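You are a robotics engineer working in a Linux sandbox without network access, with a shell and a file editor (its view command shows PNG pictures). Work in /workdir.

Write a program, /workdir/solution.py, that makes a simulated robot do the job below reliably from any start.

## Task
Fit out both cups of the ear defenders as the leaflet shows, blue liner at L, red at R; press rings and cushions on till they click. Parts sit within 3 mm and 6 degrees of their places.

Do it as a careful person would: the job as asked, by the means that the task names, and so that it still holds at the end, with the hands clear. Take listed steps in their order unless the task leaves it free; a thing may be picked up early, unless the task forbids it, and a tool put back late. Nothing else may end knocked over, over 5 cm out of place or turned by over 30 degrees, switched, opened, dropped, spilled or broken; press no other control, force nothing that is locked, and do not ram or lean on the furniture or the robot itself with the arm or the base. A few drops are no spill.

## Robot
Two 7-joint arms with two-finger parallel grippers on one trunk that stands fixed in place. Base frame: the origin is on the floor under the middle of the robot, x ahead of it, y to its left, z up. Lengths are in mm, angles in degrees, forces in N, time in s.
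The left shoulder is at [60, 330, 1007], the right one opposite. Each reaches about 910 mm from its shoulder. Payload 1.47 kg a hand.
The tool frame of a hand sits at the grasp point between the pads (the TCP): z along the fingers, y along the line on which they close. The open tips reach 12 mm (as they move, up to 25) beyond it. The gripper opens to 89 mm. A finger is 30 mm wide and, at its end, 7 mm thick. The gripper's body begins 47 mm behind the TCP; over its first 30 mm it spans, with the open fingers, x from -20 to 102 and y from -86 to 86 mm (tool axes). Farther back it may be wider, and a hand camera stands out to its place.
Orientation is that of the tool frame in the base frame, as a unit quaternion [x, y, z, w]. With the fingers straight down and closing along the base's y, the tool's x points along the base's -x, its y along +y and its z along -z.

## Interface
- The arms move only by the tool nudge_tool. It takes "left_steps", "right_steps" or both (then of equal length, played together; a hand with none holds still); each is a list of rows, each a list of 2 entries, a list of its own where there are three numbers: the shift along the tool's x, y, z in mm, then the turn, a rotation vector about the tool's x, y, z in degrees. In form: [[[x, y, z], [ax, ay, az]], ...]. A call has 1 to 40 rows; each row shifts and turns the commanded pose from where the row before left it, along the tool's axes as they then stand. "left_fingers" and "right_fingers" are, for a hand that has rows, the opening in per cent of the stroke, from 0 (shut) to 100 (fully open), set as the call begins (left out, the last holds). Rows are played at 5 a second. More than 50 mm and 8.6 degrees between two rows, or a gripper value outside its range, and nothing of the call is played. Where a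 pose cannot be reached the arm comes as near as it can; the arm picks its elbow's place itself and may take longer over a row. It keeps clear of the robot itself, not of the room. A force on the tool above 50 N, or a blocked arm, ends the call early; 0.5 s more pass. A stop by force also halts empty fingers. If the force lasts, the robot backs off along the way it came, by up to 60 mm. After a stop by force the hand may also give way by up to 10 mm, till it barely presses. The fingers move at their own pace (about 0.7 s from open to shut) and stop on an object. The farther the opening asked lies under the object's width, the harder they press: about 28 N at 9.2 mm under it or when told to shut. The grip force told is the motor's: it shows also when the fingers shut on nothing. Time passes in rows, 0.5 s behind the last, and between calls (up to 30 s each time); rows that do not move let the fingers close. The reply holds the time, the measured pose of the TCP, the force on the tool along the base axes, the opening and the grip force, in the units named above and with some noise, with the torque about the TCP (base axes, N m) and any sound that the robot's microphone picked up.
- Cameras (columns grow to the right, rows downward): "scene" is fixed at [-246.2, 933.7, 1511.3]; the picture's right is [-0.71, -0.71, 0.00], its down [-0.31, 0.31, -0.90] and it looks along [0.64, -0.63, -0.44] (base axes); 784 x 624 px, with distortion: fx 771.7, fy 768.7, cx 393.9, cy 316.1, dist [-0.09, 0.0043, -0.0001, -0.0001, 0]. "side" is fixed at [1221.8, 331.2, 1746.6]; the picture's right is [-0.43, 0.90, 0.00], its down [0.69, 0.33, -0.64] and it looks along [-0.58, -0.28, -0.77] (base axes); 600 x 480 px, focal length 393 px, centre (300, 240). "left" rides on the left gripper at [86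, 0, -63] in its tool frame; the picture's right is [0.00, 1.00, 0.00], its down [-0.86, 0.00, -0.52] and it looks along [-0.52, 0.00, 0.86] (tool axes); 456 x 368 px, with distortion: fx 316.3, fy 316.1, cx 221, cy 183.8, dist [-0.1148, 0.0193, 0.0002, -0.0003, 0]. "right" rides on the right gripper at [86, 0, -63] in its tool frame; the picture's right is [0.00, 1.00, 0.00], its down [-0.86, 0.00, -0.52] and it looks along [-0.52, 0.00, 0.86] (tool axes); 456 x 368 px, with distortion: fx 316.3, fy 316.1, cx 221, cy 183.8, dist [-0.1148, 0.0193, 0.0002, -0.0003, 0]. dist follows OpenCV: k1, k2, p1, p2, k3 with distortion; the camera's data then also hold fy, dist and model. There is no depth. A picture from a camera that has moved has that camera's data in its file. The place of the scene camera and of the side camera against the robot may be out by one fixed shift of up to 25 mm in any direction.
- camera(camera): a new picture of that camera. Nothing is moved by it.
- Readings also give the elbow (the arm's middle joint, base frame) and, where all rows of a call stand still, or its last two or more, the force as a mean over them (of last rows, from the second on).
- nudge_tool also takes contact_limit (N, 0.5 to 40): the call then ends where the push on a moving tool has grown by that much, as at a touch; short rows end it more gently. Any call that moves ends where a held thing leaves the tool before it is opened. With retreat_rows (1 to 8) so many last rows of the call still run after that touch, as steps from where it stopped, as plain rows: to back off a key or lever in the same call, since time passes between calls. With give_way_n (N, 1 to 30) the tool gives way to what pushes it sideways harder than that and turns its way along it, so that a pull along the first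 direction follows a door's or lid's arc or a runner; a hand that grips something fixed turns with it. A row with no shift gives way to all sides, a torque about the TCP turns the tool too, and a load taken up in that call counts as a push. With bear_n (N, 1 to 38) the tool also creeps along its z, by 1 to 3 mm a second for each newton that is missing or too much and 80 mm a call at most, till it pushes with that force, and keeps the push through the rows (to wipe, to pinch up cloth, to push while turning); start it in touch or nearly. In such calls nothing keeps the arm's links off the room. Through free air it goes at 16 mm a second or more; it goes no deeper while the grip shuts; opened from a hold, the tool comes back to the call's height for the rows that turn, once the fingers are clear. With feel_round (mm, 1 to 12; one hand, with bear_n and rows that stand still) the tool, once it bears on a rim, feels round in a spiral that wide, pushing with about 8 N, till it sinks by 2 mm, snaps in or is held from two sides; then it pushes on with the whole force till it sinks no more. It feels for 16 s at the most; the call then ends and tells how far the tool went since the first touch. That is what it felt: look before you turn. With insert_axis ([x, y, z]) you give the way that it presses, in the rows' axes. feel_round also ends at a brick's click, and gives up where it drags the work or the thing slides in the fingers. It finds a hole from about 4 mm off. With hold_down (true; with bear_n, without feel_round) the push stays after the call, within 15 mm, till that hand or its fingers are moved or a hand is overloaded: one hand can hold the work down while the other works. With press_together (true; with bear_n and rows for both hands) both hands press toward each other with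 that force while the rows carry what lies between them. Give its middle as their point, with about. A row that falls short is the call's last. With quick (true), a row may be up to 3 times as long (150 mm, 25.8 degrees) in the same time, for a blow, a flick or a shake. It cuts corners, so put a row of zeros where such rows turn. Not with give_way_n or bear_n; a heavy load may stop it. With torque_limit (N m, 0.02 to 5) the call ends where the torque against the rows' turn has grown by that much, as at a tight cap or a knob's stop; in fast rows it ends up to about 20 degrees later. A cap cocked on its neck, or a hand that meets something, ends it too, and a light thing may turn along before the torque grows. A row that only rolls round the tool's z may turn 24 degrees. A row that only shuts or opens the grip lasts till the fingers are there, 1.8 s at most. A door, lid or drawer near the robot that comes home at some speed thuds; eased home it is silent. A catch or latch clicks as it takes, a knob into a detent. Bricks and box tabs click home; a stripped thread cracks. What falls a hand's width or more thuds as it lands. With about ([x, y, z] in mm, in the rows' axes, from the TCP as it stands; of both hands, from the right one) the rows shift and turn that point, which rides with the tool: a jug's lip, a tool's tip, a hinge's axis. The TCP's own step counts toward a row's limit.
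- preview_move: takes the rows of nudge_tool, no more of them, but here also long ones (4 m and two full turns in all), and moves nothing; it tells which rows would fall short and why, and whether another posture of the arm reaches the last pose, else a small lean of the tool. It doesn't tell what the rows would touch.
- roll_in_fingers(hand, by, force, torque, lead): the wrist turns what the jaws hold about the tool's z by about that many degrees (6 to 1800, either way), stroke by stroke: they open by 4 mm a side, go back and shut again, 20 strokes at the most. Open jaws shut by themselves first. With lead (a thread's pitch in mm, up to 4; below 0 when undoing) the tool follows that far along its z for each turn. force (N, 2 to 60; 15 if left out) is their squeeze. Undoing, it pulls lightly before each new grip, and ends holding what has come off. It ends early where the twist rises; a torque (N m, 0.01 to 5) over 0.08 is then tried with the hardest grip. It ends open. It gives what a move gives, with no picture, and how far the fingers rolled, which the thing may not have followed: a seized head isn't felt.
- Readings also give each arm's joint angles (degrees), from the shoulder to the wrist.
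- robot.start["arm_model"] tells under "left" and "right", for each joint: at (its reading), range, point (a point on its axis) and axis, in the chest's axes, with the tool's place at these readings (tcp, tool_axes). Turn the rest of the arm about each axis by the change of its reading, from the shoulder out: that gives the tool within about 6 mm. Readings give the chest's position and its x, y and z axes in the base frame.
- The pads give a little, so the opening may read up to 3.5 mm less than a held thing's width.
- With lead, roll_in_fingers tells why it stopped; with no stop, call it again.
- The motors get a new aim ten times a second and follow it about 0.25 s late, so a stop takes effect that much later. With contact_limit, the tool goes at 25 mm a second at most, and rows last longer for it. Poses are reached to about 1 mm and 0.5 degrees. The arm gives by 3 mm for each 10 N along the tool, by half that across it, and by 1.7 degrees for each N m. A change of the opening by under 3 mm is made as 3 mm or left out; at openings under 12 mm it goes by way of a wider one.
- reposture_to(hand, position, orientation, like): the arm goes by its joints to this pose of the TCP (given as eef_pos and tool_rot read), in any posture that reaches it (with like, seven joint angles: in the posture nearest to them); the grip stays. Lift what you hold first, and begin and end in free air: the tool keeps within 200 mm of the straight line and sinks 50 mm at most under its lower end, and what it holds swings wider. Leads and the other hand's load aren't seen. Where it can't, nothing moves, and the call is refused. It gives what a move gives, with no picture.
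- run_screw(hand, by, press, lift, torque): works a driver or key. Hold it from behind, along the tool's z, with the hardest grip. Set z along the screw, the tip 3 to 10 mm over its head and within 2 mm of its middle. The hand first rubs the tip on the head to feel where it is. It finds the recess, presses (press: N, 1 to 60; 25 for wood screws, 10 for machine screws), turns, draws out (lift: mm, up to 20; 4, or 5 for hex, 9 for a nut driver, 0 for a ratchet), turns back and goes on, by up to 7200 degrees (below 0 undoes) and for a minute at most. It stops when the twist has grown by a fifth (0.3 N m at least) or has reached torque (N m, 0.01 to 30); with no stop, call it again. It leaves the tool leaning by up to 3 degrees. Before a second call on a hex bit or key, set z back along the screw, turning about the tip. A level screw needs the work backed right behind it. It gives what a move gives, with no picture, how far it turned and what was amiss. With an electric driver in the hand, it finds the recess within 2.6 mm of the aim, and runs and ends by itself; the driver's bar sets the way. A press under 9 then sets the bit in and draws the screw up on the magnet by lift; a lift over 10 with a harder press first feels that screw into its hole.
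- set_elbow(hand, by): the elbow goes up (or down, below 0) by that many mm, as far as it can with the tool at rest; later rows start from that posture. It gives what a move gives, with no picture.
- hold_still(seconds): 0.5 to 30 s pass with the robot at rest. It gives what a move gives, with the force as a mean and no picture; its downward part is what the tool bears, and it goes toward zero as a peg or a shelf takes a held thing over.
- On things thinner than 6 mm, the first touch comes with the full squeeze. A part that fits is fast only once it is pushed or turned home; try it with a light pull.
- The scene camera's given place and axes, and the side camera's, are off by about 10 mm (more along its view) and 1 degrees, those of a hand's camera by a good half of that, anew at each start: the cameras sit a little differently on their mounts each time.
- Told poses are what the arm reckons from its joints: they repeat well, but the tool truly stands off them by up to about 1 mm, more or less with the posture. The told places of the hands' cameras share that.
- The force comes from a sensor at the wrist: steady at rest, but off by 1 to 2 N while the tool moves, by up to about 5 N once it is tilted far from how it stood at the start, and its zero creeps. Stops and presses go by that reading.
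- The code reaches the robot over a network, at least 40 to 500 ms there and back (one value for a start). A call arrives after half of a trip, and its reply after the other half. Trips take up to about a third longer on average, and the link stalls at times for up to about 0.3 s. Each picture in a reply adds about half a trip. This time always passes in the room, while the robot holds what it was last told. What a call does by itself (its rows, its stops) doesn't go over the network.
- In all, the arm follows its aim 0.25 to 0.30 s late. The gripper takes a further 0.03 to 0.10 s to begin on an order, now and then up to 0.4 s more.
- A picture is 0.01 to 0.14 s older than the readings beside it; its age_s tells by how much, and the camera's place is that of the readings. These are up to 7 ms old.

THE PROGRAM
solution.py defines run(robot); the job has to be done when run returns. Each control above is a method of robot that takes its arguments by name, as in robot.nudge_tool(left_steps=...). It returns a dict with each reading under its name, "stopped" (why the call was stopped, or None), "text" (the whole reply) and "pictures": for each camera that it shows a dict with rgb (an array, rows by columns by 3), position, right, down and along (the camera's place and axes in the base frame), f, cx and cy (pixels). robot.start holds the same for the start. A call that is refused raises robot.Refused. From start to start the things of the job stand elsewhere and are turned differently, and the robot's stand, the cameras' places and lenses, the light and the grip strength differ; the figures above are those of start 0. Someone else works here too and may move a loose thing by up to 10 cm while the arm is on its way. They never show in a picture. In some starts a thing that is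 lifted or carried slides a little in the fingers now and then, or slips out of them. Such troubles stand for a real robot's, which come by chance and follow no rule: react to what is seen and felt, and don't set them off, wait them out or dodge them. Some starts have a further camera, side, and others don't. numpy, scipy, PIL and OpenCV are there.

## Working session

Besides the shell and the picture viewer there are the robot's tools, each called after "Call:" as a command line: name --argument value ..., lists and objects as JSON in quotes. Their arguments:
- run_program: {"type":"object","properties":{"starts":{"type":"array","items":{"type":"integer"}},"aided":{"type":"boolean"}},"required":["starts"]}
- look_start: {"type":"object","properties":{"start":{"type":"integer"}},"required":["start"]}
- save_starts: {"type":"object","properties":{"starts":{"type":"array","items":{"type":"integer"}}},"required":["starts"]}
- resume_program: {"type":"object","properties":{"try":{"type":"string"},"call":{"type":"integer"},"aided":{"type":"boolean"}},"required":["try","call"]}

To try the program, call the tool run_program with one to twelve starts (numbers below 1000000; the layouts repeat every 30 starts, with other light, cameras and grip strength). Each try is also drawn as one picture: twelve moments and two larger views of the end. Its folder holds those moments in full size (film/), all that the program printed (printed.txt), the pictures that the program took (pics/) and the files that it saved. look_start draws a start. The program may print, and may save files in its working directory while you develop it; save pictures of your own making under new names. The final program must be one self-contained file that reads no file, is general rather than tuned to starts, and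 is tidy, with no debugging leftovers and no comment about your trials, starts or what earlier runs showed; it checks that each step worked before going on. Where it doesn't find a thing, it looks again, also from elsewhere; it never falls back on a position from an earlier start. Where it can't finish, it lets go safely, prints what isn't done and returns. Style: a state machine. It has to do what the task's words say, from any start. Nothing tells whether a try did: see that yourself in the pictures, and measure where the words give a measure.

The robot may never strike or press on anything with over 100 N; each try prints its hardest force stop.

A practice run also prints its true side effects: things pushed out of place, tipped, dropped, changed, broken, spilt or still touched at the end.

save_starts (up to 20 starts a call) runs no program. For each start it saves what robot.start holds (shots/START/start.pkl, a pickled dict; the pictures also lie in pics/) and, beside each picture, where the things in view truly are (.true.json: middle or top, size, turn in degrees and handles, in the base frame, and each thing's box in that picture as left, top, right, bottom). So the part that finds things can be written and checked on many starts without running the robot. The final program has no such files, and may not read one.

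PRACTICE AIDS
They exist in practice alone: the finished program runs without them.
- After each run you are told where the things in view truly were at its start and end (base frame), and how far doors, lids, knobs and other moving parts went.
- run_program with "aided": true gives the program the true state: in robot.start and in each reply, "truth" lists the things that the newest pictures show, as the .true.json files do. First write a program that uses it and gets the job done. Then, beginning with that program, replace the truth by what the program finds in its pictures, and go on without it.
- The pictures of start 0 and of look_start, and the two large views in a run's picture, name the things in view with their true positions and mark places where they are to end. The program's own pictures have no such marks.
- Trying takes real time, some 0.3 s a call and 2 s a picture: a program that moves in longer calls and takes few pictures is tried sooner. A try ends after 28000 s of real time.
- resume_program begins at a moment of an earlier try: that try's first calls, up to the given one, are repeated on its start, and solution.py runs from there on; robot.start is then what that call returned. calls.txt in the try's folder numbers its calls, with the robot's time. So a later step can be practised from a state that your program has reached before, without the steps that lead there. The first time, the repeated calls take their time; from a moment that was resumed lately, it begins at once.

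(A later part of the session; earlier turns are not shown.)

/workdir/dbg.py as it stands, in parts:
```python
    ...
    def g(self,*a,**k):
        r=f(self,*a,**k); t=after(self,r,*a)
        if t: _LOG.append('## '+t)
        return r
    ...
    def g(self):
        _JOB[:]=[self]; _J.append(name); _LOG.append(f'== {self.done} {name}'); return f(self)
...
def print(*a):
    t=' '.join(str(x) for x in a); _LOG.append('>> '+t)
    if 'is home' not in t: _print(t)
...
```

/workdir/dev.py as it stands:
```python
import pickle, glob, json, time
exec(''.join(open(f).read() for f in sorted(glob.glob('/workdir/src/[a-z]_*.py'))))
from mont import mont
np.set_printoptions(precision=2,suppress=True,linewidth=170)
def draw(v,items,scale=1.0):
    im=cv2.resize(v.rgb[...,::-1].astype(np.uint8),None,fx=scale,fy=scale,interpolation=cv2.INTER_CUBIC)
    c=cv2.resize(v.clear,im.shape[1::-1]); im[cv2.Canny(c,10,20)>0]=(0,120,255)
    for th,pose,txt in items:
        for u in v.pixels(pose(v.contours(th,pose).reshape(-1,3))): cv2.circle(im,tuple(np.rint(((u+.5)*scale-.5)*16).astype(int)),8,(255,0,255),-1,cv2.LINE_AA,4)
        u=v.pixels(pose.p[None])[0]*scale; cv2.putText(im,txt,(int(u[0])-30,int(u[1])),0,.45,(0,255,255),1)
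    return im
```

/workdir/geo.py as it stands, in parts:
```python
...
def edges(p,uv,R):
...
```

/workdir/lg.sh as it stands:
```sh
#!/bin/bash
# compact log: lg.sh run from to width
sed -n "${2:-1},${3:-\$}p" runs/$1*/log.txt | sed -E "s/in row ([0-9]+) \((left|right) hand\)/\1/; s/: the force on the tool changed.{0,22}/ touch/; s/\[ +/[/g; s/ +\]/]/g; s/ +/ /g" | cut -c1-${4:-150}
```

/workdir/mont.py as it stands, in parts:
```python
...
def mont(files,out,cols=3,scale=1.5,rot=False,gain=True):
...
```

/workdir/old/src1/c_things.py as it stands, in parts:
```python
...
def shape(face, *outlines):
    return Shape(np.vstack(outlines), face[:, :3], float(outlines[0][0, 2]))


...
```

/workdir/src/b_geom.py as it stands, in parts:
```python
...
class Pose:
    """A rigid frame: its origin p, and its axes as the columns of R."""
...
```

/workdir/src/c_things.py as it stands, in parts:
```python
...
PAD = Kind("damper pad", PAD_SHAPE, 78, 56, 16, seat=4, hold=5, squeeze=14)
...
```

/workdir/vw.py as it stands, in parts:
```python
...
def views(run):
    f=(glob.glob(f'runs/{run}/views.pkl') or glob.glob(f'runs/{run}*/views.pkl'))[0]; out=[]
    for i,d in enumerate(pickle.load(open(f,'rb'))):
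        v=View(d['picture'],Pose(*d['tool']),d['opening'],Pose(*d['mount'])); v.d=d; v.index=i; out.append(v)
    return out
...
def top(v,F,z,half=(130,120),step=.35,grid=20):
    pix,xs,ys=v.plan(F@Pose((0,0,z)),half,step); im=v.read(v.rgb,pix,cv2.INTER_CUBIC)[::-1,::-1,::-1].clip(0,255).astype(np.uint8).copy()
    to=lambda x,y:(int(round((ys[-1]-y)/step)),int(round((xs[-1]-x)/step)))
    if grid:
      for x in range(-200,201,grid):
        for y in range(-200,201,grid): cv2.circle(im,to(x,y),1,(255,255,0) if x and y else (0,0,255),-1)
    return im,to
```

```bash
cd /workdir; cat src/d_vision.py src/f_plan.py; cat vw.py dbg.py
```

```text
# ---------------------------------------------------------------- seeing

WOOD = np.array([0.33, -0.75, 4.25])     # the table's usual tint, for pictures that show none of it
COLOUR_SPREAD = (0.35, 0.4, 0.9)
FACE_SPREAD = (0.25, 0.3, 0.5)

# How far a guess may be off: along, and about, the thing's x, y and z.
LEVEL = (3, 3, 0, 0, 0, 3)
NEARLY_LEVEL = (3, 3, 2, 1, 1, 5)
IN_FINGERS = (3, 2, 2, 1, 3, 2)
FREE = (3, 3, 3, 4, 4, 4)


def finger_length(opening):
    """How far the tips reach beyond the TCP: the fingers swing on links."""
    return math.sqrt(55.0 ** 2 - (opening / 2 - 8.9) ** 2) - 30.2


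def camera_pose(picture):
    axes = np.column_stack([picture["right"], picture["down"], picture["along"]])
    return Pose(picture["position"], Rotation.from_matrix(axes).as_matrix())


class View:
    """A picture of a hand's camera, with the pose and opening that the hand had."""

    def __init__(self, picture, tool, opening, mount):
        self.picture, self.tool, self.opening = picture, tool, opening
        self.rgb = np.asarray(picture["rgb"], np.float32)
        root = np.sqrt(cv2.GaussianBlur(self.rgb, (0, 0), 0.7) + 6)
        r, g, b = np.moveaxis(root, 2, 0)
        # Colour counts for more than brightness, so that shadows give weak edges.
        self.tones = np.dstack([(r + g + b) / 3, 1.5 * (r - g), (r + g) / 2 - b]).astype(np.float32)
        slope = np.linalg.norm(np.gradient(self.tones, axis=1), axis=2)
        self.grain = max(0.02, float(np.median(slope)))
        logs = np.log(self.rgb + 4)
        r, g, b = np.moveaxis(logs, 2, 0)
        self.tints = np.dstack([r - g, b - g, logs.mean(axis=2)])
        wood = (r - b > 0.55) & (r - g > -0.05) & (r - g < 0.7)
        self.tints -= np.median(self.tints[wood], axis=0) if wood.sum() > 500 else WOOD
        self.set_mount(mount)

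    def set_mount(self, mount):
        self.camera = self.tool @ mount
        self.clear = np.full(self.rgb.shape[:2], 255, np.uint8)
        tip, inner = finger_length(self.opening), self.opening / 2
        for side in (-1, 1):
            corners = [(x, side * y, z) for x in (-17, 17)
                       for y, z in ((inner - 1.5, tip + 2), (inner + 10, tip + 2),
                                    (inner - 1.5, tip - 55), (inner + 26, tip - 55))]
            self.hide(self.tool(corners))
        self.clear[:3] = self.clear[-3:] = self.clear[:, :3] = self.clear[:, -3:] = 0

    def hide(self, points):
        """Leave out of account what lies behind these points."""
        cv2.fillConvexPoly(self.clear, cv2.convexHull(self.pixels(points).astype(np.int32)), 0)

    def pixels(self, points, camera=None):
        camera, lens = camera or self.camera, self.picture
        local = (points - camera.p) @ camera.R
        depth = np.maximum(local[..., 2], 1.0)
        x, y = local[..., 0] / depth, local[..., 1] / depth
        k1, k2, p1, p2, k3 = lens.get("dist", np.zeros(5))
        r2 = np.minimum(x * x + y * y, 2.0)
        gain = 1 + r2 * (k1 + r2 * (k2 + r2 * k3))
        x, y = (x * gain + 2 * p1 * x * y + p2 * (r2 + 2 * x * x),
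                y * gain + 2 * p2 * x * y + p1 * (r2 + 2 * y * y))
        return np.stack([lens["f"] * x + lens["cx"], lens.get("fy", lens["f"]) * y + lens["cy"]], -1)

    @staticmethod
    def read(image, pixels, how=cv2.INTER_LINEAR):
        grid = np.clip(pixels, -1000, 5000).astype(np.float32)
        if grid.ndim == 2:
            return View.read(image, grid[None], how)[0]
        return cv2.remap(image, grid[..., 0], grid[..., 1], how, borderMode=cv2.BORDER_REPLICATE)

    def shows(self, pixels):
        return self.read(self.clear, pixels, cv2.INTER_NEAREST) > 0

    def share_in_sight(self, points):
        return float(self.shows(self.pixels(points)).mean())

    def colour_share(self, points, colour):
        """How evenly the points are coloured, from 0 to 1; 0 unless it is in about that colour."""
        pixels = self.pixels(points)
        tints = self.read(self.tints, pixels)[self.shows(pixels)]
        if len(tints) < 5:
            return 0.0
        middle = np.median(tints, axis=0)
        if np.linalg.norm((middle - colour) / COLOUR_SPREAD) > 1:
            return 0.0
        return float(np.mean(np.linalg.norm((tints - middle) / FACE_SPREAD, axis=1) < 1))

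    def ground(self, height):
        """The level frame, at that height over the table, in the middle of the picture, and the
        reach of the picture from there."""
        along = self.camera.R[:, 2]
        distance = (TABLE + height - self.camera.p[2]) / along[2]
        return Pose.level(*(self.camera.p + distance * along), self.tool.yaw), (0.6 * distance, 0.7 * distance)

    def plan(self, plane, half_size, step):
        """Pixels of a grid on the plane's x and y, and the grid's two scales."""
        xs, ys = (np.arange(-round(h / step), round(h / step) + 1) * step for h in half_size)
        grid = np.stack(np.meshgrid(xs, ys, [0.0], indexing="ij"), -1)[:, :, 0]
        return self.pixels(plane(grid)), xs, ys

    def search(self, thing, around, reach, yaws, step):
        """Poses near `around` whose outline runs along edges, as (score, pose), the best first."""
        size = np.linalg.norm(thing.edges[:, :2], axis=1).max() + 3 * step
        pixels, xs, ys = self.plan(around @ Pose(UP * thing.level), np.add(reach, size), step)
        per_cell = float(np.median(np.linalg.norm(np.diff(pixels, axis=0), axis=2)))
        tones = self.tones if per_cell < 1.5 else cv2.GaussianBlur(self.tones, (0, 0), per_cell / 3)
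        plan, seen = self.read(tones, pixels), self.shows(pixels).astype(np.float32)
        gx, gy = np.gradient(plan, axis=(0, 1))
        strength = (gx * gx + gy * gy).sum(2) + (4 * self.grain * max(1.0, per_cell) ** 0.5) ** 2
        fields = [seen * (gx * gx - gy * gy).sum(2) / strength, seen * 2 * (gx * gy).sum(2) / strength]
        fields = [cv2.GaussianBlur(f, (0, 0), 0.6) for f in fields]
        half = int(size / step)
        scores = []
        for yaw in yaws:
            R = turn("z", yaw)[:2, :2]
            cells = tuple(np.rint(thing.edges[:, :2] @ R.T / step).astype(int).T + half)
            nx, ny = (thing.edges[:, 3:5] @ R.T).T
            sums = []
            for image, weight in zip(fields + [seen], (nx * nx - ny * ny, 2 * nx * ny, 1.0)):
                kernel = np.zeros((2 * half + 1, 2 * half + 1), np.float32)
                np.add.at(kernel, cells, weight)
                sums.append(cv2.matchTemplate(image, kernel, cv2.TM_CCORR))
            scores.append((sums[0] + sums[1]) / np.maximum(sums[2], 0.6 * len(nx)))
        best, which = np.max(scores, axis=0), np.argmax(scores, axis=0)
        peaks = np.argwhere((best == ndimage.maximum_filter(best, int(6 / step) | 1)) & (best > 0.15))
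        found = [(float(best[i, j]), around @ Pose.level(xs[i + half], ys[j + half], 0, yaws[which[i, j]]))
                 for i, j in peaks]
        return best_first(found)

    def contours(self, thing, pose):
        """Where the thing's edges show from here, and again with the foot of each wall in sight."""
        points, (wall, rounding) = thing.edges[:, :3], thing.edges[:, 5:].T[..., None]
        outward = np.column_stack([thing.edges[:, 3:5], np.zeros(len(points))])
        ray = pose.inverse()(self.camera.p) - points
        slant = np.arctan2((ray * outward).sum(axis=1), ray[:, 2])[:, None]
        points = points + rounding * (outward * (np.cos(slant) - 1) - UP * np.sin(slant))
        return np.stack([points, points - UP * wall * (slant > 0)])

    def trace(self, thing, pose, reach):
        """The picture's edges within `reach` pixels of the outline.

        Gives the outline's points that found one, the edges' pixels and normals, and how many
        points were in sight.
        """
        points = self.contours(thing, pose)
        count = points.shape[1]
        forward = np.column_stack([-thing.edges[:, 4], thing.edges[:, 3], np.zeros(count)])
        pixels = self.pixels(pose(points)).reshape(-1, 2)
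        along = self.pixels(pose(points + forward)).reshape(-1, 2) - pixels
        along /= np.linalg.norm(along, axis=1)[:, None] + 1e-9
        across = np.column_stack([along[:, 1], -along[:, 0]])
        offsets = np.arange(-reach - 1.5, reach + 1.6, 0.25)
        lines = pixels[:, None] + across[:, None] * offsets[:, None]
        profile = sum(self.read(self.tones, lines + k * along[:, None], cv2.INTER_CUBIC)
                      for k in (-2, -1, 0, 1, 2)) / 5
        slope = 4 * np.linalg.norm(ndimage.gaussian_filter1d(profile, 2, axis=1, order=1), axis=2)
        is_peak = (slope == ndimage.maximum_filter(slope, (1, 5))) & (np.abs(offsets) <= reach)
        is_peak &= slope > 2 * self.grain
        merit = is_peak * np.sqrt(slope) * np.exp(-0.5 * (offsets / reach) ** 2)
        edges = pixels + across * offsets[merit.argmax(axis=1)][:, None]
        merit = merit.max(axis=1).reshape(2, count)
        seen = self.shows(lines).all(axis=1).reshape(2, count).all(axis=0)
        hits = (merit.argmax(axis=0) * count + np.arange(count))[seen & merit.any(axis=0)]
        return points.reshape(-1, 3)[hits], edges[hits], across[hits], int(seen.sum())

    def misses(self, traced, pose, camera=None):
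        points, edges, across, _ = traced
        return ((self.pixels(pose(points), camera) - edges) * across).sum(axis=1)

    def fit(self, thing, guess, slack, reaches=(4, 2.5, 2)):
        """The pose that lays the outline on the edges, and the share of it that they bear out.

        slack tells how far off the guess may be in each of its six freedoms (0: not at all).
        """
        slack = np.array(slack, float)
        change = np.zeros(6)
        for reach in reaches:
            traced = self.trace(thing, guess.changed(change * slack), reach)
            if len(traced[0]) < 15:
                return guess, 0.0

            def errors(x):
                return np.r_[soften(self.misses(traced, guess.changed(x * slack)), reach / 4), x]

            change = least_squares(errors, change, max_nfev=12, method="lm", diff_step=None).x
        pose = guess.changed(change * slack)
        good = np.sum(np.abs(self.misses(traced, pose)) < 1.0)
        return pose, float(good / max(traced[3], 0.5 * len(thing.edges)))

    def find(self, thing, planes, reach, yaws, step, slack, tries=6):
        """Such things near one of the planes, as (merit, pose), the best first.

        The merit runs from 0, for the poorest likeness that passes, to 1.
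        """
        def colour(pose):
            return 1.0 if thing.colour is None else self.colour_share(pose(thing.face), thing.colour)

        guesses = [(score * colour(pose), pose) for plane in planes
                   for score, pose in self.search(thing, plane, reach, yaws, step)[:40]]
        fits = [self.fit(thing, pose, slack) for score, pose in best_first(guesses)[:tries] if score > 0.18]
        found = [((share * colour(pose) - thing.least) / (1 - thing.least), pose) for pose, share in fits]
        return distinct([item for item in found if item[0] > 0])

    def find_near(self, thing, guesses, reach, slack):
        """The thing's pose within `reach` and a few degrees of one of the guesses, or None."""
        found = self.find(thing, guesses, (reach, reach), range(-9, 10, 3), 0.8, slack, 4)
        return found[0][1] if found else None

    def parts(self, heights=(2,)):
        """All parts that lie flat in the picture, as (kind, pose)."""
        planes, reach = [self.ground(height)[0] for height in heights], self.ground(0)[1]
        found = [(merit, pose, kind) for kind in KINDS for merit, pose in self.find(
            kind.shape, planes, reach, range(-90, 90, 6), max(1.0, reach[0] / 150), NEARLY_LEVEL, 6 * len(planes))]
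        return [(kind, pose) for _, pose, kind in distinct(found)]

    def patches(self, thing, count=3):
        """The places on the table where the picture has most of the thing's colour."""
        plane, reach = self.ground(20)
        pixels, xs, ys = self.plan(plane, reach, 3.0)
        alike = np.linalg.norm((self.read(self.tints, pixels) - thing.colour) / COLOUR_SPREAD, axis=2) < 0.6
        share = ndimage.uniform_filter((alike & self.shows(pixels)).astype(float), 21)
        peaks = np.argwhere((share == ndimage.maximum_filter(share, 15)) & (share > 0.25))
        found = distinct([(share[i, j], plane @ Pose((xs[i], ys[j], 0))) for i, j in peaks])
        return [pose.p for _, pose in found[:count]]

    def tray(self, heights=(0,)):
        """The pose of the tray that shows best, or None."""
        planes, reach = [self.ground(height)[0] for height in heights], self.ground(0)[1]
        found = self.find(TRAY, planes, reach, range(-44, 46, 2), 2.0, LEVEL)
        return found[0][1] if found else None

    def tags(self, defenders):
        """The side, 1 or -1, of each lettered tag that shows on the defenders."""
        return {letter: side for letter, colour in TAG_COLOURS.items() for side in (1, -1)
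                if self.colour_share(defenders(TAG + [TAG_X, side * CUP_Y, 0]), colour) > 0}

    def bears_out(self, thing, pose):
        """Whether as much of the thing's outline as is in sight lies on edges."""
        traced = self.trace(thing, pose, 4)
        return np.sum(np.abs(self.misses(traced, pose)) < 3.5) >= 0.5 * traced[3]


def best_first(found):
    return sorted(found, key=lambda item: -item[0])


def distinct(found):
    """Of finds that begin with a merit and a pose, the best at each place."""
    kept = []
    for item in best_first(found):
        if all(apart(item[1].p, other[1].p) > 35 for other in kept):
            kept.append(item)
    return kept


def soften(misses, scale):
    """Residuals whose squares grow only as a logarithm, so that stray edges pull little."""
    return np.sign(misses) * np.sqrt(2 * np.log1p((misses / scale) ** 2))


def solve_mount(mount, sightings):
    """Where the camera truly sits on the hand, from things seen in several pictures.

    sightings holds (view, number of the thing, its pose there, its traced outline).
    Gives the mount and the share of the outlines that agree with it.
    """
    views = list(dict.fromkeys(view for view, *_ in sightings))
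    first = {number: pose for _, number, pose, _ in reversed(sightings)}
    numbers = list(first)

    def misses(x):
        fixed = mount.changed(x[:6] * (6, 6, 6, 0.8, 0.8, 0.8))
        wobble = x[6:6 + 3 * len(views)].reshape(-1, 3) * 0.25
        moves = x[6 + 3 * len(views):].reshape(-1, 3) * 10
        cameras = {view: (view.tool @ fixed).shifted(w) for view, w in zip(views, wobble)}
        poses = {n: first[n] @ Pose.level(dx, dy, 0, yaw) for n, (dx, dy, yaw) in zip(numbers, moves)}
        return fixed, [view.misses(traced, poses[n], cameras[view]) for view, n, _, traced in sightings]

    x = np.zeros(6 + 3 * len(views) + 3 * len(numbers))
    for scale in (8.0, 2.0, 0.6):
        x = least_squares(lambda x: np.r_[0.3 * soften(np.concatenate(misses(x)[1]), scale), x * min(1, 1 / scale)],
                          x, max_nfev=10).x
    fixed, left = misses(x)
    return fixed, float(np.mean([np.median(np.abs(m)) < 0.7 for m in left]))


# ---------------------------------------------------------------- planning

def on_table(x, y):
    return np.array([x, y, TABLE])


def stand_offs(room, kind, part):
    """How far from the part's two sides the fingers can come down; None if one has no room."""
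    offs = []
    for side in (1, -1):
        for off in (8, 6, 4, 3, 2):
            finger = [(x, side * (kind.width / 2 + off + 4), 0) for x in (-8, 0, 8, 16, 24)]
            if room(part(finger)).min() > 5:
                offs.append(off)
                break
    return offs if len(offs) == 2 else None


class SlidePlanner:
    """Plans how to slide the defenders by their band till they face the robot, within both arms' reach.

    It works on a grid of the poses (x, y, heading) round the present one.
    """

    SHIFTS = (np.arange(-260, 41, 10.0), np.arange(-160, 161, 10.0), np.arange(-132, 133, 6.0))
    GRIPS = (-68, -45, -22, 0, 22, 45, 68)       # round the band from its crown
    GRIP_HEIGHT = TRAY_RIM + 2

    def __init__(self, hands, defenders, room, edge):
        self.hands, self.room, self.edge = hands, room, edge
        self.start = tuple(int(np.abs(shifts).argmin()) for shifts in self.SHIFTS)
        dx, dy, dyaw = np.meshgrid(*self.SHIFTS, indexing="ij")
        self.x, self.y, self.yaw = defenders.p[0] + dx, defenders.p[1] + dy, defenders.yaw + dyaw
        self.effort = np.hypot(np.hypot(dx, dy), dyaw)

    def placed(self, x, y, z):
        """Where a point of the defenders is in each of the grid's poses."""
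        cos, sin = np.cos(np.radians(self.yaw)), np.sin(np.radians(self.yaw))
        return np.stack([self.x + cos * x - sin * y, self.y + sin * x + cos * y, 0 * cos + TABLE + z], -1)

    def awkwardness(self, lean, spare, heading):
        """By how much the cups lie too far for that lean, and the defenders are turned too much."""
        least = np.min([hand.spare_reach(self.placed(CUP_X, side * CUP_Y, z), self.yaw, lean)
                        for hand in self.hands for side in (1, -1) for z in (CUP_RIM, CUP_RIM + 70)], axis=0)
        return np.maximum(spare - least, 0) + np.maximum(np.abs(wrap(self.yaw)) - heading, 0)

    def is_needed(self):
        return self.awkwardness(30, SPARE_REACH + 3, 25)[self.start] > 0

    def clearance(self):
        """How far the defenders keep from other things and from hanging over the table's edge."""
        least = np.inf
        for x, y, _ in np.vstack(defenders_areas()):
            points = self.placed(x, y, 0)
            overhang = 40 if x < BAND_X - 10 else 0
            least = np.minimum(least, np.minimum(self.room(points), points[..., 0] - self.edge + overhang))
        return least

    def grips(self):
        """All ways to hold the band: hand, grip in the defenders' frame, lean, and where it serves."""
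        for hand, angle, flip, lean in itertools.product(self.hands, self.GRIPS, (90, -90), (12, 30)):
            grip = Pose.level(BAND_X, 0, self.GRIP_HEIGHT, angle) @ Pose.level(-BAND_RADIUS, 0, 0, flip)
            tips, heading = self.placed(*grip.p), self.yaw + grip.yaw
            arm = tips - hand.shoulder
            twist = np.abs(wrap(heading - np.degrees(np.arctan2(arm[..., 1], arm[..., 0]))))
            serves = (twist < (105 if lean < 20 else 55)) & (np.abs(wrap(heading)) < 110)
            for rise in (0, CLEAR - TABLE):
                serves &= hand.spare_reach(tips + UP * rise, heading, lean) > SPARE_REACH
            if serves[self.start]:
                yield hand, grip, lean, serves, twist

    def plan(self):
        """The hand, grip and lean, and the defenders' poses on the way; None if nothing is to be won."""
        clearance = self.clearance()
        free = clearance >= min(6.0, clearance[self.start])
        cost = self.awkwardness(20, SPARE_REACH + 8, 6) + 0.03 * self.effort + 0.7 * np.maximum(16 - clearance, 0)
        best = cost[self.start] - 3, None
        for hand, grip, lean, serves, twist in self.grips():
            regions = ndimage.label(free & serves, np.ones((3, 3, 3)))[0]
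            allowed = regions == regions[self.start]
            total = np.where(allowed, cost + 0.02 * (twist + twist[self.start] + lean), np.inf)
            if total.min() < best[0]:
                best = total.min(), (hand, grip, lean, allowed, np.unravel_index(total.argmin(), total.shape))
        if best[1] is None:
            return None
        hand, grip, lean, allowed, goal = best[1]
        cells = self.way(goal, np.where(allowed, 1 + 0.5 * np.maximum(16 - clearance, 0), np.inf))
        return hand, grip, lean, [Pose.level(self.x[c], self.y[c], TABLE, self.yaw[c]) for c in cells]

    def way(self, goal, toll):
        """The cheapest chain of cells from the start to the goal, given what each costs to enter."""
        steps = np.array(list(np.ndindex(3, 3, 3))) - 1
        queue, came_from = [(0.0, self.start, None)], {}
        while goal not in came_from:
            spent, cell, before = heapq.heappop(queue)
            if cell in came_from:
                continue
            came_from[cell] = before
            for step in steps[((steps + cell >= 0) & (steps + cell < toll.shape)).all(axis=1)]:
                after = tuple(step + cell)
                if after not in came_from and np.isfinite(toll[after]):
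                    heapq.heappush(queue, (spent + toll[after] * math.hypot(*step), after, cell))
        cells = [goal]
        while came_from[cells[-1]] != self.start:
            cells.append(came_from[cells[-1]])
        return cells[::-1]


from dev import *
import sys
def views(run):
    f=(glob.glob(f'runs/{run}/views.pkl') or glob.glob(f'runs/{run}*/views.pkl'))[0]; out=[]
    for i,d in enumerate(pickle.load(open(f,'rb'))):
        v=View(d['picture'],Pose(*d['tool']),d['opening'],Pose(*d['mount'])); v.d=d; v.index=i; out.append(v)
    return out
if __name__=='__main__':
    V=views(sys.argv[1]); ids=[i for i in eval(sys.argv[2]) if i<len(V)]; ims=[]
    for i in ids:
        im=V[i].rgb[...,::-1].astype(np.uint8).copy(); cv2.putText(im,str(i),(5,25),0,.9,(0,255,255),2); ims.append(im)
    mont(ims,'view/a.png',int(sys.argv[3]) if len(sys.argv)>3 else 5,float(sys.argv[4]) if len(sys.argv)>4 else .7)
def calviews(s,run='006'):
    V=views(f'{run}_start{s}')
    for v in V: v.set_mount(Pose(*pickle.load(open(f'runs/{run}_start{s}/mount_{v.d["side"]}.pkl','rb'))))
    return V
def top(v,F,z,half=(130,120),step=.35,grid=20):
    pix,xs,ys=v.plan(F@Pose((0,0,z)),half,step); im=v.read(v.rgb,pix,cv2.INTER_CUBIC)[::-1,::-1,::-1].clip(0,255).astype(np.uint8).copy()
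    to=lambda x,y:(int(round((ys[-1]-y)/step)),int(round((xs[-1]-x)/step)))
    if grid:
      for x in range(-200,201,grid):
        for y in range(-200,201,grid): cv2.circle(im,to(x,y),1,(255,255,0) if x and y else (0,0,255),-1)
    return im,to

# ---- development logging (not part of the final program)
import pickle as _pk, time as _tm, traceback as _tb
_LOG=[]; _VIEWS=[]; _J=[]
np.set_printoptions(precision=1,suppress=True,linewidth=200)
def _ps(p): return 'None' if p is None else f"{p.p} y{p.yaw:.1f} t{p.tilt:.1f}"
_play=Hand.play; _look=Hand.look
def _p(self,rows,opening=None,**o):
    r=_play(self,rows,opening,**o); q=self.reply
    extra={k:v for k,v in q.items() if not k.startswith(('left','right','chest','stop')) and k not in('clock','text','pictures','truth')}
    _LOG.append(f"  {q['clock']:.0f} {self.side[0]} n{len(rows)} {'' if opening is None else 'o%.0f'%opening} {'cl%g'%o['contact_limit'] if o else ''} {self.tips} y{self.pose.yaw:.0f} l{180-self.pose.tilt:.0f} op{self.read('opening')} g{self.read('grasp_force')} F{np.round(self.read('contact_force')).astype(int)} j{np.round(self.read('joint angles')).astype(int)[2:]} {'STOP '+str(r)[8:75] if r else ''} {extra or ''}")
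    return r
def _l(self):
    v=_look(self); v.index=len(_VIEWS)
    _VIEWS.append(dict(told=(self.told_mount.p,self.told_mount.R),picture=v.picture,tool=(v.tool.p,v.tool.R),opening=v.opening,mount=(self.mount.p,self.mount.R),side=self.side,t=self.reply['clock'],line=len(_LOG),state=_J[-1] if _J else None,job=_snap()))
    _LOG.append(f"  picture {v.index}")
    return v
_JOB=[]
def _snap():
    j=_JOB[0]; f=lambda p: None if p is None else (p.p,p.R)
    return dict(done=j.done,on_cup=j.on_cup,defenders=f(j.defenders),part=f(j.part),in_hand=f(j.in_hand),sides=j.sides,trays=[f(t) for t in j.trays])
Hand.play=_p; Hand.look=_l
def _wrap(cls,name,after):
    f=getattr(cls,name)
    def g(self,*a,**k):
        r=f(self,*a,**k); t=after(self,r,*a)
        if t: _LOG.append('## '+t)
        return r
    g.__name__=name; setattr(cls,name,g)
def _state(name):
    f=getattr(Job,name)
    def g(self):
        _JOB[:]=[self]; _J.append(name); _LOG.append(f'== {self.done} {name}'); return f(self)
    g.__name__=name; setattr(Job,name,g)
for _n in 'prepare survey find_defenders arrange choose_part search_part approach pick shove put_down carry set_in part_lost check press finish'.split():
    if hasattr(Job,_n): _state(_n)
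_find=View.find
def _f(self,thing,*a,**k):
    r=_find(self,thing,*a,**k); self.merit=r[0][0] if r else -1; return r
View.find=_f
_wrap(View,'find_near',lambda s,r,th,g,*a:None if _J[-1]=='survey' else f"near m{s.merit:.2f} "+('None' if r is None else f"{_ps(r)} d {(g[0].inverse()@r).p} {spin_of((g[0].inverse()@r).R)}"))
_wrap(View,'bears_out',lambda s,r,*a:None if r else 'NOT borne out')
_wrap(Job,'see_askew',lambda s,r,v,*a:f'askew m{v.merit:.2f} {_ps(r)}')
_wrap(Job,'take_stock',lambda s,r,*a:'stock '+' '.join(f"{k.name[:3]}{p.p[:2].round().astype(int)}" for k,p in s.loose)+' trays '+' '.join(f"{t.p[:2].round().astype(int)}" for t in s.trays))
_wrap(Job,'find_defenders',lambda s,r:f'defenders {_ps(s.defenders)} {s.sides}')
_wrap(Job,'free_place',lambda s,r:f'free place {_ps(r)}')
_wrap(Job,'calibrate',lambda s,r:f'mount {r} {(s.hand.told_mount.inverse()@s.hand.mount).p} {10*spin_of((s.hand.told_mount.inverse()@s.hand.mount).R)}')
_wrap(SlidePlanner,'plan',lambda s,r:'plan '+('None' if r is None else f'{r[0].side} lean {r[2]} to {_ps(r[3][-1])}'))
_wrap(Hand,'cross',lambda s,r,*a:None if r else 'CROSS FAILED')
_wrap(Hand,'go',lambda s,r,*a:None if r else f'GO FAILED {(s.pose.inverse()@a[-1]).p} {spin_of((s.pose.inverse()@a[-1]).R)}')
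_print=print
def print(*a):
    t=' '.join(str(x) for x in a); _LOG.append('>> '+t)
    if 'is home' not in t: _print(t)
_run=run
def run(robot):
    t=_tm.process_time(); rp=robot.reposture_to
    def _rp(**k):
        r=rp(**k); _LOG.append(f"  REPOSTURE {k['hand']} {r['clock']:.0f} j{np.round(r[k['hand']+'_joint angles']).astype(int)} {r['stopped']}"); return r
    class RB:
        def __getattr__(s,n): return _rp if n=='reposture_to' else getattr(robot,n)
    try: _run(RB())
    except Exception: _LOG.append(_tb.format_exc()); raise
    finally:
        _LOG.append(f'cpu {_tm.process_time()-t:.0f}')
        open('log.txt','w').write('\n'.join(_LOG)+'\n'); _pk.dump(_VIEWS,open('views.pkl','wb'))
```

```bash
cd /workdir; python3 vw.py 007_start34 "[14,15,16,18,19,20]" 3 1
```

```text
(no output)
```

View /workdir/view/a.png

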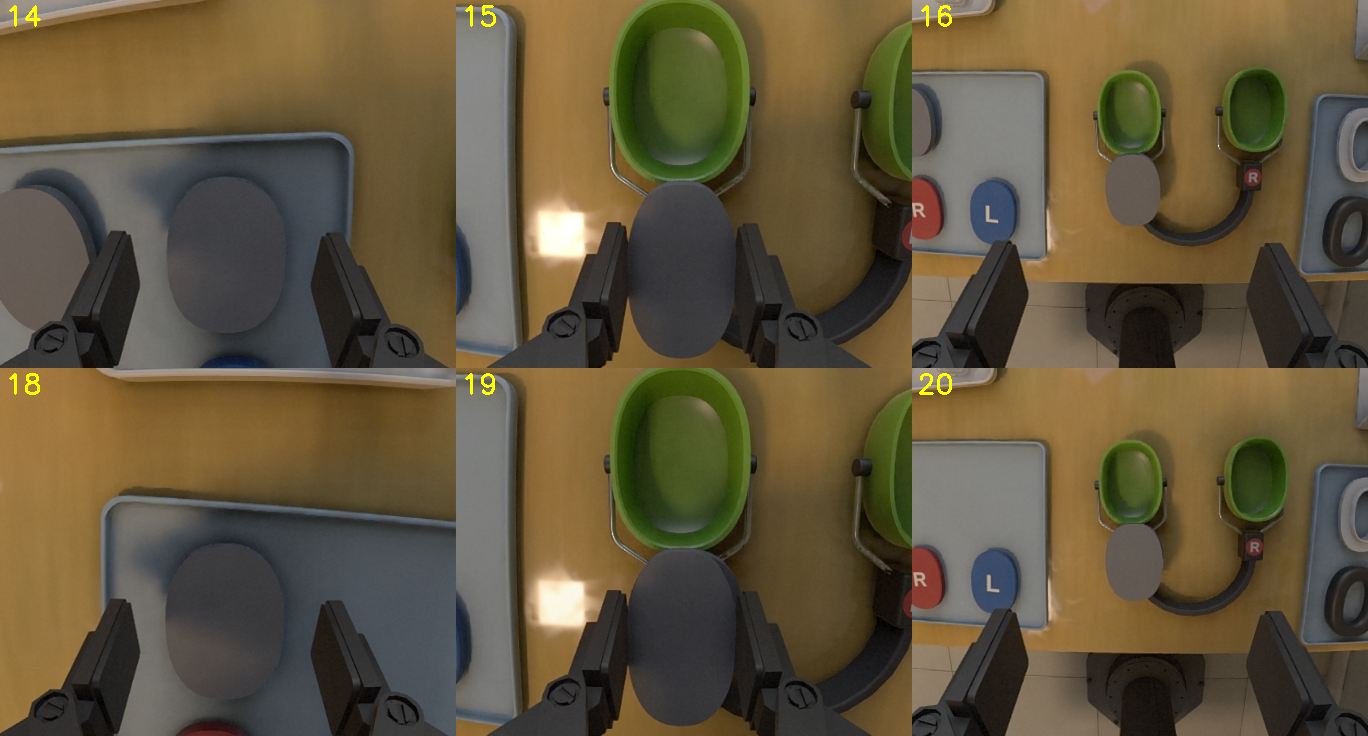

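```bash
cd /workdir; cat dev.py mont.py; cat > t9.py <<'E'
from vw import *
V=views('007_start34')
ims=[]
for i in (15,19):
    v=V[i]; ih=Pose(*v.d['job']['in_hand']); g=v.tool@ih
    print(v.opening,ih.p,g.p,g.tilt)
    im,to=top(v,g,16,(60,50),0.15,10)
    for x,y,_ in PAD.shape.edges[:,:3]: cv2.circle(im,to(x,y),1,(0,255,0),-1)
    ims.append(im)
mont(ims,'view/a.png',2,1)
E
python3 t9.py
```

```text
import pickle, glob, json, time
exec(''.join(open(f).read() for f in sorted(glob.glob('/workdir/src/[a-z]_*.py'))))
from mont import mont
np.set_printoptions(precision=2,suppress=True,linewidth=170)
def draw(v,items,scale=1.0):
    im=cv2.resize(v.rgb[...,::-1].astype(np.uint8),None,fx=scale,fy=scale,interpolation=cv2.INTER_CUBIC)
    c=cv2.resize(v.clear,im.shape[1::-1]); im[cv2.Canny(c,10,20)>0]=(0,120,255)
    for th,pose,txt in items:
        for u in v.pixels(pose(v.contours(th,pose).reshape(-1,3))): cv2.circle(im,tuple(np.rint(((u+.5)*scale-.5)*16).astype(int)),8,(255,0,255),-1,cv2.LINE_AA,4)
        u=v.pixels(pose.p[None])[0]*scale; cv2.putText(im,txt,(int(u[0])-30,int(u[1])),0,.45,(0,255,255),1)
    return im
import cv2, numpy as np, sys
def mont(files,out,cols=3,scale=1.5,rot=False,gain=True):
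    ims=[]
    for f in files:
        im=cv2.imread(f) if isinstance(f,str) else f
        if rot: im=im[::-1,::-1].copy()
        im=cv2.resize(im,None,fx=scale,fy=scale,interpolation=cv2.INTER_CUBIC)
        if gain: im=(255*(im/255.)**0.7).astype(np.uint8)
        if isinstance(f,str): cv2.putText(im,f.split('/')[-1][:-4],(5,18),0,.6,(0,255,255),1)
        ims.append(im)
    H=max(i.shape[0] for i in ims); W=max(i.shape[1] for i in ims)
    ims=[cv2.copyMakeBorder(i,0,H-i.shape[0],0,W-i.shape[1],0) for i in ims]
    while len(ims)%cols: ims.append(np.zeros_like(ims[0]))
    cv2.imwrite(out,np.vstack([np.hstack(ims[i:i+cols]) for i in range(0,len(ims),cols)]))
if __name__=='__main__':
    mont(sys.argv[5:],sys.argv[1],int(sys.argv[2]),float(sys.argv[3]),sys.argv[4]=='r')
43.9 [-14.18   0.    29.85] [639.77  43.51 800.09] 0.2277290547762796
43.9 [-14.04   0.    29.79] [639.13  43.65 799.49] 0.22847732095766335
```

View /workdir/view/a.png

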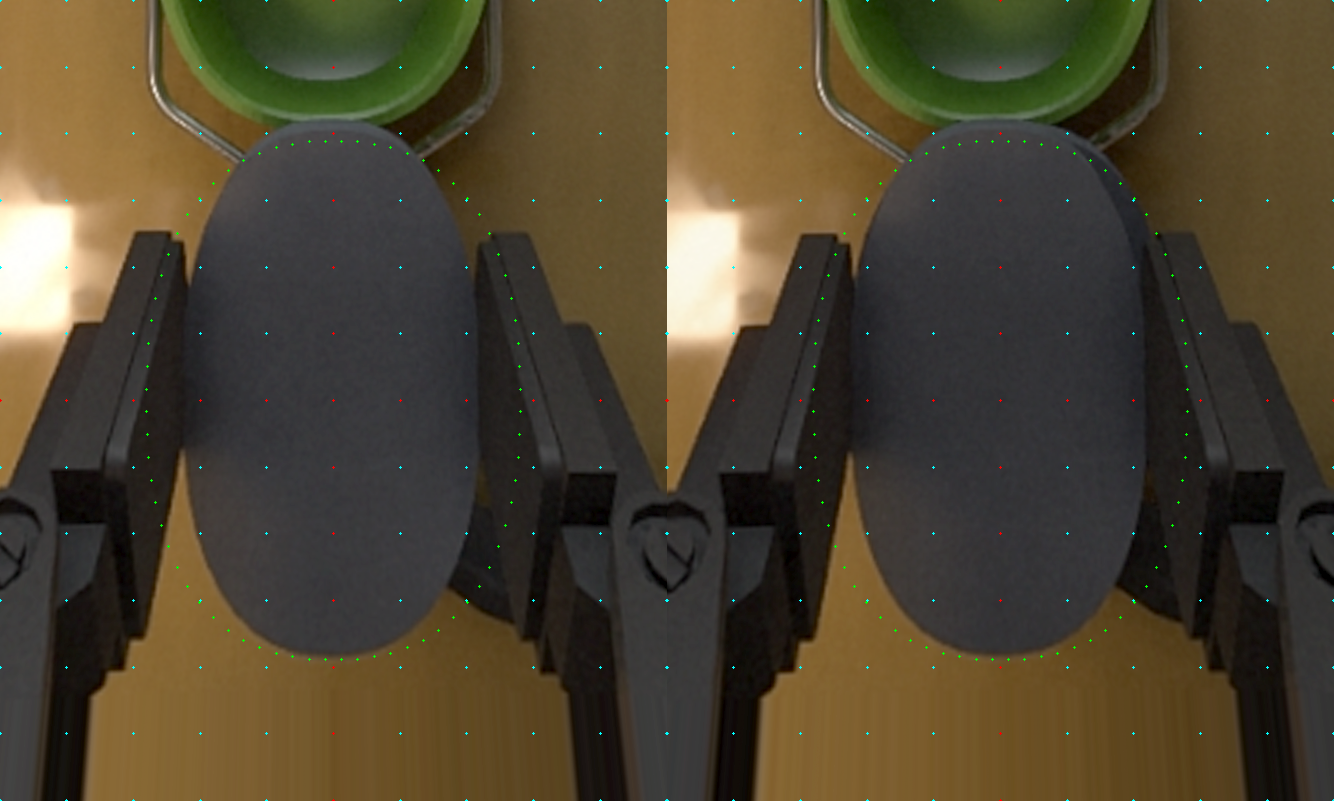

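```bash
cd /workdir; ./lg.sh 007 84 125 170; python3 vw.py 007_start34 "[21,22,23,24,25,26]" 3 1
```

```text
## near m-1.00 None
== 0 part_lost
== 0 search_part
 132 l n3 [636.1 43.1 822.] y3 l20 op43.9 g4.6 F[0 -1 0] j[-11 101 -9 31 39] 
 134 l n7 o89 [638. 41.1 994.7] y0 l20 op88.8 g0.2 F[0 -1 0] j[-10 87 -7 54 32] 
 picture 20
## stock blu[604 205] red[604 301] cus[627 43] cla[688 -225] cla[688 -321] cus[582 -226] cus[582 -322] trays [635 -276] [655 253]
## askew m1.00 [638.4 43.3 794.2] y3.2 t0.9
== 0 approach
 141 l n6 o89 [604.1 40.6 867.8] y-0 l20 op88.8 g0.0 F[0 -1 0] j[-12 106 -9 33 37] 
 picture 21
## stock blu[602 209] red[604 301] cla[688 -225] cla[688 -321] cus[582 -226] cus[582 -322] trays [635 -276] [655 253]
## askew m1.00 [636.1 44.5 795.1] y3.5 t23.7
== 0 pick
== 0 shove
## free place [636.1 -15.5 750.] y3.5 t0.0
 146 l n4 o0 [637.6 43.3 820.7] y0 l19 op0.0 g21.9 F[0 -1 0] j[-11 100 -7 31 35] 
 148 l n3 cl4 [637.6 43.4 818.8] y0 l19 op0.0 g21.6 F[0 -1 0] j[-11 100 -7 31 35] 
 150 l n35 cl3 [637.6 43.2 807.3] y0 l19 op0.0 g21.8 F[0 -1 1] j[-11 100 -7 30 35] STOP 8 touch
 155 l n18 cl10 [637.7 -19. 807.6] y0 l19 op0.0 g22.1 F[0 0 0] j[-11 91 -7 35 40] 
== 0 approach
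 156 l n3 [637.9 -19. 820.7] y0 l19 op0.0 g22.1 F[0 -1 0] j[-11 90 -7 36 40] 
 158 l n3 o89 [603.3 -17.8 823.4] y-0 l20 op88.8 g0.0 F[0 -1 0] j[-12 99 -10 32 43] 
 picture 22
## stock blu[602 209] red[604 301] cla[688 -225] cla[688 -321] cus[582 -226] cus[582 -322] trays [635 -276] [655 253]
## askew m0.29 [639.4 -4.3 764.1] y16.7 t27.9
== 0 pick
== 0 shove
## free place [629.4 -21.6 750.] y16.7 t0.0
 164 l n3 o0 [635.3 -11.4 821.1] y0 l20 op0.0 g22.1 F[0 -1 0] j[-11 93 -8 35 40] 
 166 l n9 cl4 [635.5 -11.8 786.3] y0 l20 op0.0 g22.5 F[0 -1 0] j[-11 94 -8 31 40] 
 168 l n19 cl3 [635.4 -12.7 782.6] y0 l20 op0.0 g22.3 F[0 -1 0] j[-11 94 -8 30 40] STOP 5 touch
 171 l n8 cl10 [624. -31.8 782.6] y0 l20 op0.0 g22.7 F[0 0 0] j[-11 93 -8 31 43] 
== 0 approach
 172 l n4 [624.2 -31.7 820.9] y0 l20 op0.0 g23.0 F[0 -1 0] j[-11 92 -8 36 42] 
 174 l n3 o89 [595.9 -24.4 824.3] y0 l20 op88.8 g0.1 F[0 -1 0] j[-12 99 -10 32 44] 
 picture 23
## stock blu[602 209] red[604 301] cla[688 -225] cla[688 -321] cus[582 -226] cus[582 -322] trays [635 -276] [655 253]
## askew m0.28 [640.7 -4.9 762.7] y14.4 t26.1
== 0 approach
 180 l n3 o89 [608.1 -7.4 836.3] y0 l20 op88.8 g0.1 F[0 -1 0] j[-12 99 -9 33 41] 
 picture 24
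```

View /workdir/view/a.png

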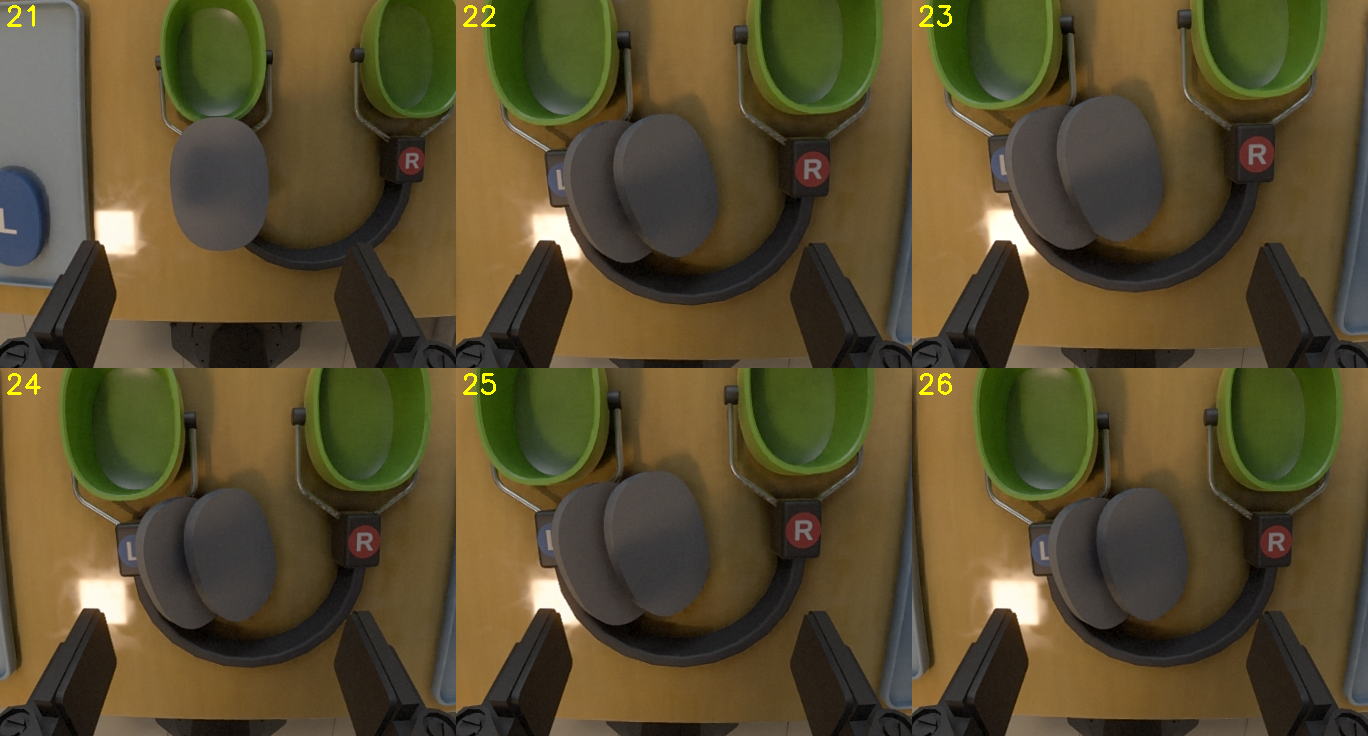

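```bash
cd /workdir; ls runs/; ls runs/005*/pics | tr '\n' ' '; cat runs/005*/printed.txt | cut -c1-130 | grep -n -i -E "pic|held|grip" | head -40
```

```text
003_start2
004_start5
005_start6
006_start0
006_start12
006_start14
006_start22
007_start34
000_left.json 000_left.png 000_right.json 000_right.png 000_scene.json 000_scene.png 000_side.json 000_side.png 005_side.json 005_side.png 006_side.json 006_side.png 008_left.json 008_left.png 010_left.json 010_left.png 013_left.json 013_left.png 015_left.json 015_left.png 018_left.json 018_left.png 020_side.json 020_side.png 021_side.json 021_side.png 024_right.json 024_right.png 026_right.json 026_right.png 029_right.json 029_right.png 031_right.json 031_right.png 034_right.json 034_right.png 036_side.json 036_side.png 039_left.json 039_left.png 051_left.json 051_left.png 052_side.json 052_side.png 054_left.json 054_left.png 059_left.json 059_left.png 062_left.json 062_left.png 066_left.json 066_left.png 067_scene.json 067_scene.png 068_side.json 068_side.png 077_left.json 077_left.png 078_side.json 078_side.png 079_side.json 079_side.png 081_left.json 081_left.png 091_left.json 091_left.png 092_side.json 092_side.png 095_left.json 095_left.png 099_left.json 099_left.png 102_left.json 102_left.png 106_left.json 106_left.png 107_scene.json 107_scene.png 108_side.json 108_side.png 117_left.json 117_left.png 118_side.json 118_side.png 119_side.json 119_side.png 122_left.json 122_left.png 131_left.json 131_left.png 132_side.json 132_side.png 134_left.json 134_left.png 139_left.json 139_left.png 141_left.json 141_left.png 146_left.json 146_left.png 147_scene.json 147_scene.png 148_side.json 148_side.png 155_left.json 155_left.png 156_side.json 156_side.png 157_side.json 157_side.png 159_left.json 159_left.png 169_left.json 169_left.png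 170_side.json 170_side.png 173_left.json 173_left.png 177_left.json 177_left.png 179_left.json 179_left.png 184_left.json 184_left.png 185_scene.json 185_scene.png 186_side.json 186_side.png 192_left.json 192_left.png 194_side.json 194_side.png 196_side.json 196_side.png 198_right.json 198_right.png 209_right.json 209_right.png 210_side.json 210_side.png 212_right.json 212_right.png 217_right.json 217_right.png 219_right.json 219_right.png 223_right.json 223_right.png 224_scene.json 224_scene.png 225_side.json 225_side.png 236_right.json 236_right.png 237_side.json 237_side.png 238_side.json 238_side.png 240_right.json 240_right.png 251_right.json 251_right.png 252_side.json 252_side.png 254_right.json 254_right.png 259_right.json 259_right.png 261_right.json 261_right.png 265_right.json 265_right.png 266_scene.json 266_scene.png 267_side.json 267_side.png 278_right.json 278_right.png 279_side.json 279_side.png 280_side.json 280_side.png 282_right.json 282_right.png 291_right.json 291_right.png 292_side.json 292_side.png 294_right.json 294_right.png 298_right.json 298_right.png 300_right.json 300_right.png 304_right.json 304_right.png 305_scene.json 305_scene.png 306_side.json 306_side.png 319_right.json 319_right.png 320_side.json 320_side.png 321_side.json 321_side.png 323_right.json 323_right.png 332_right.json 332_right.png 333_side.json 333_side.png 336_right.json 336_right.png 340_right.json 340_right.png 342_right.json 342_right.png 346_right.json 346_right.png 347_scene.json 347_scene.png 348_side.json 348_side.png 361_right.json 361_right.png 362_side.json 362_side.png 
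```

```bash
cd /workdir; python3 - <<'E'
from mont import *
mont([f'runs/005_start6/pics/{n}.png' for n in '091_left 099_left 131_left 139_left 209_right 217_right 291_right 298_right'.split()],'view/a.png',4,.8)
E
```

```text
(no output)
```

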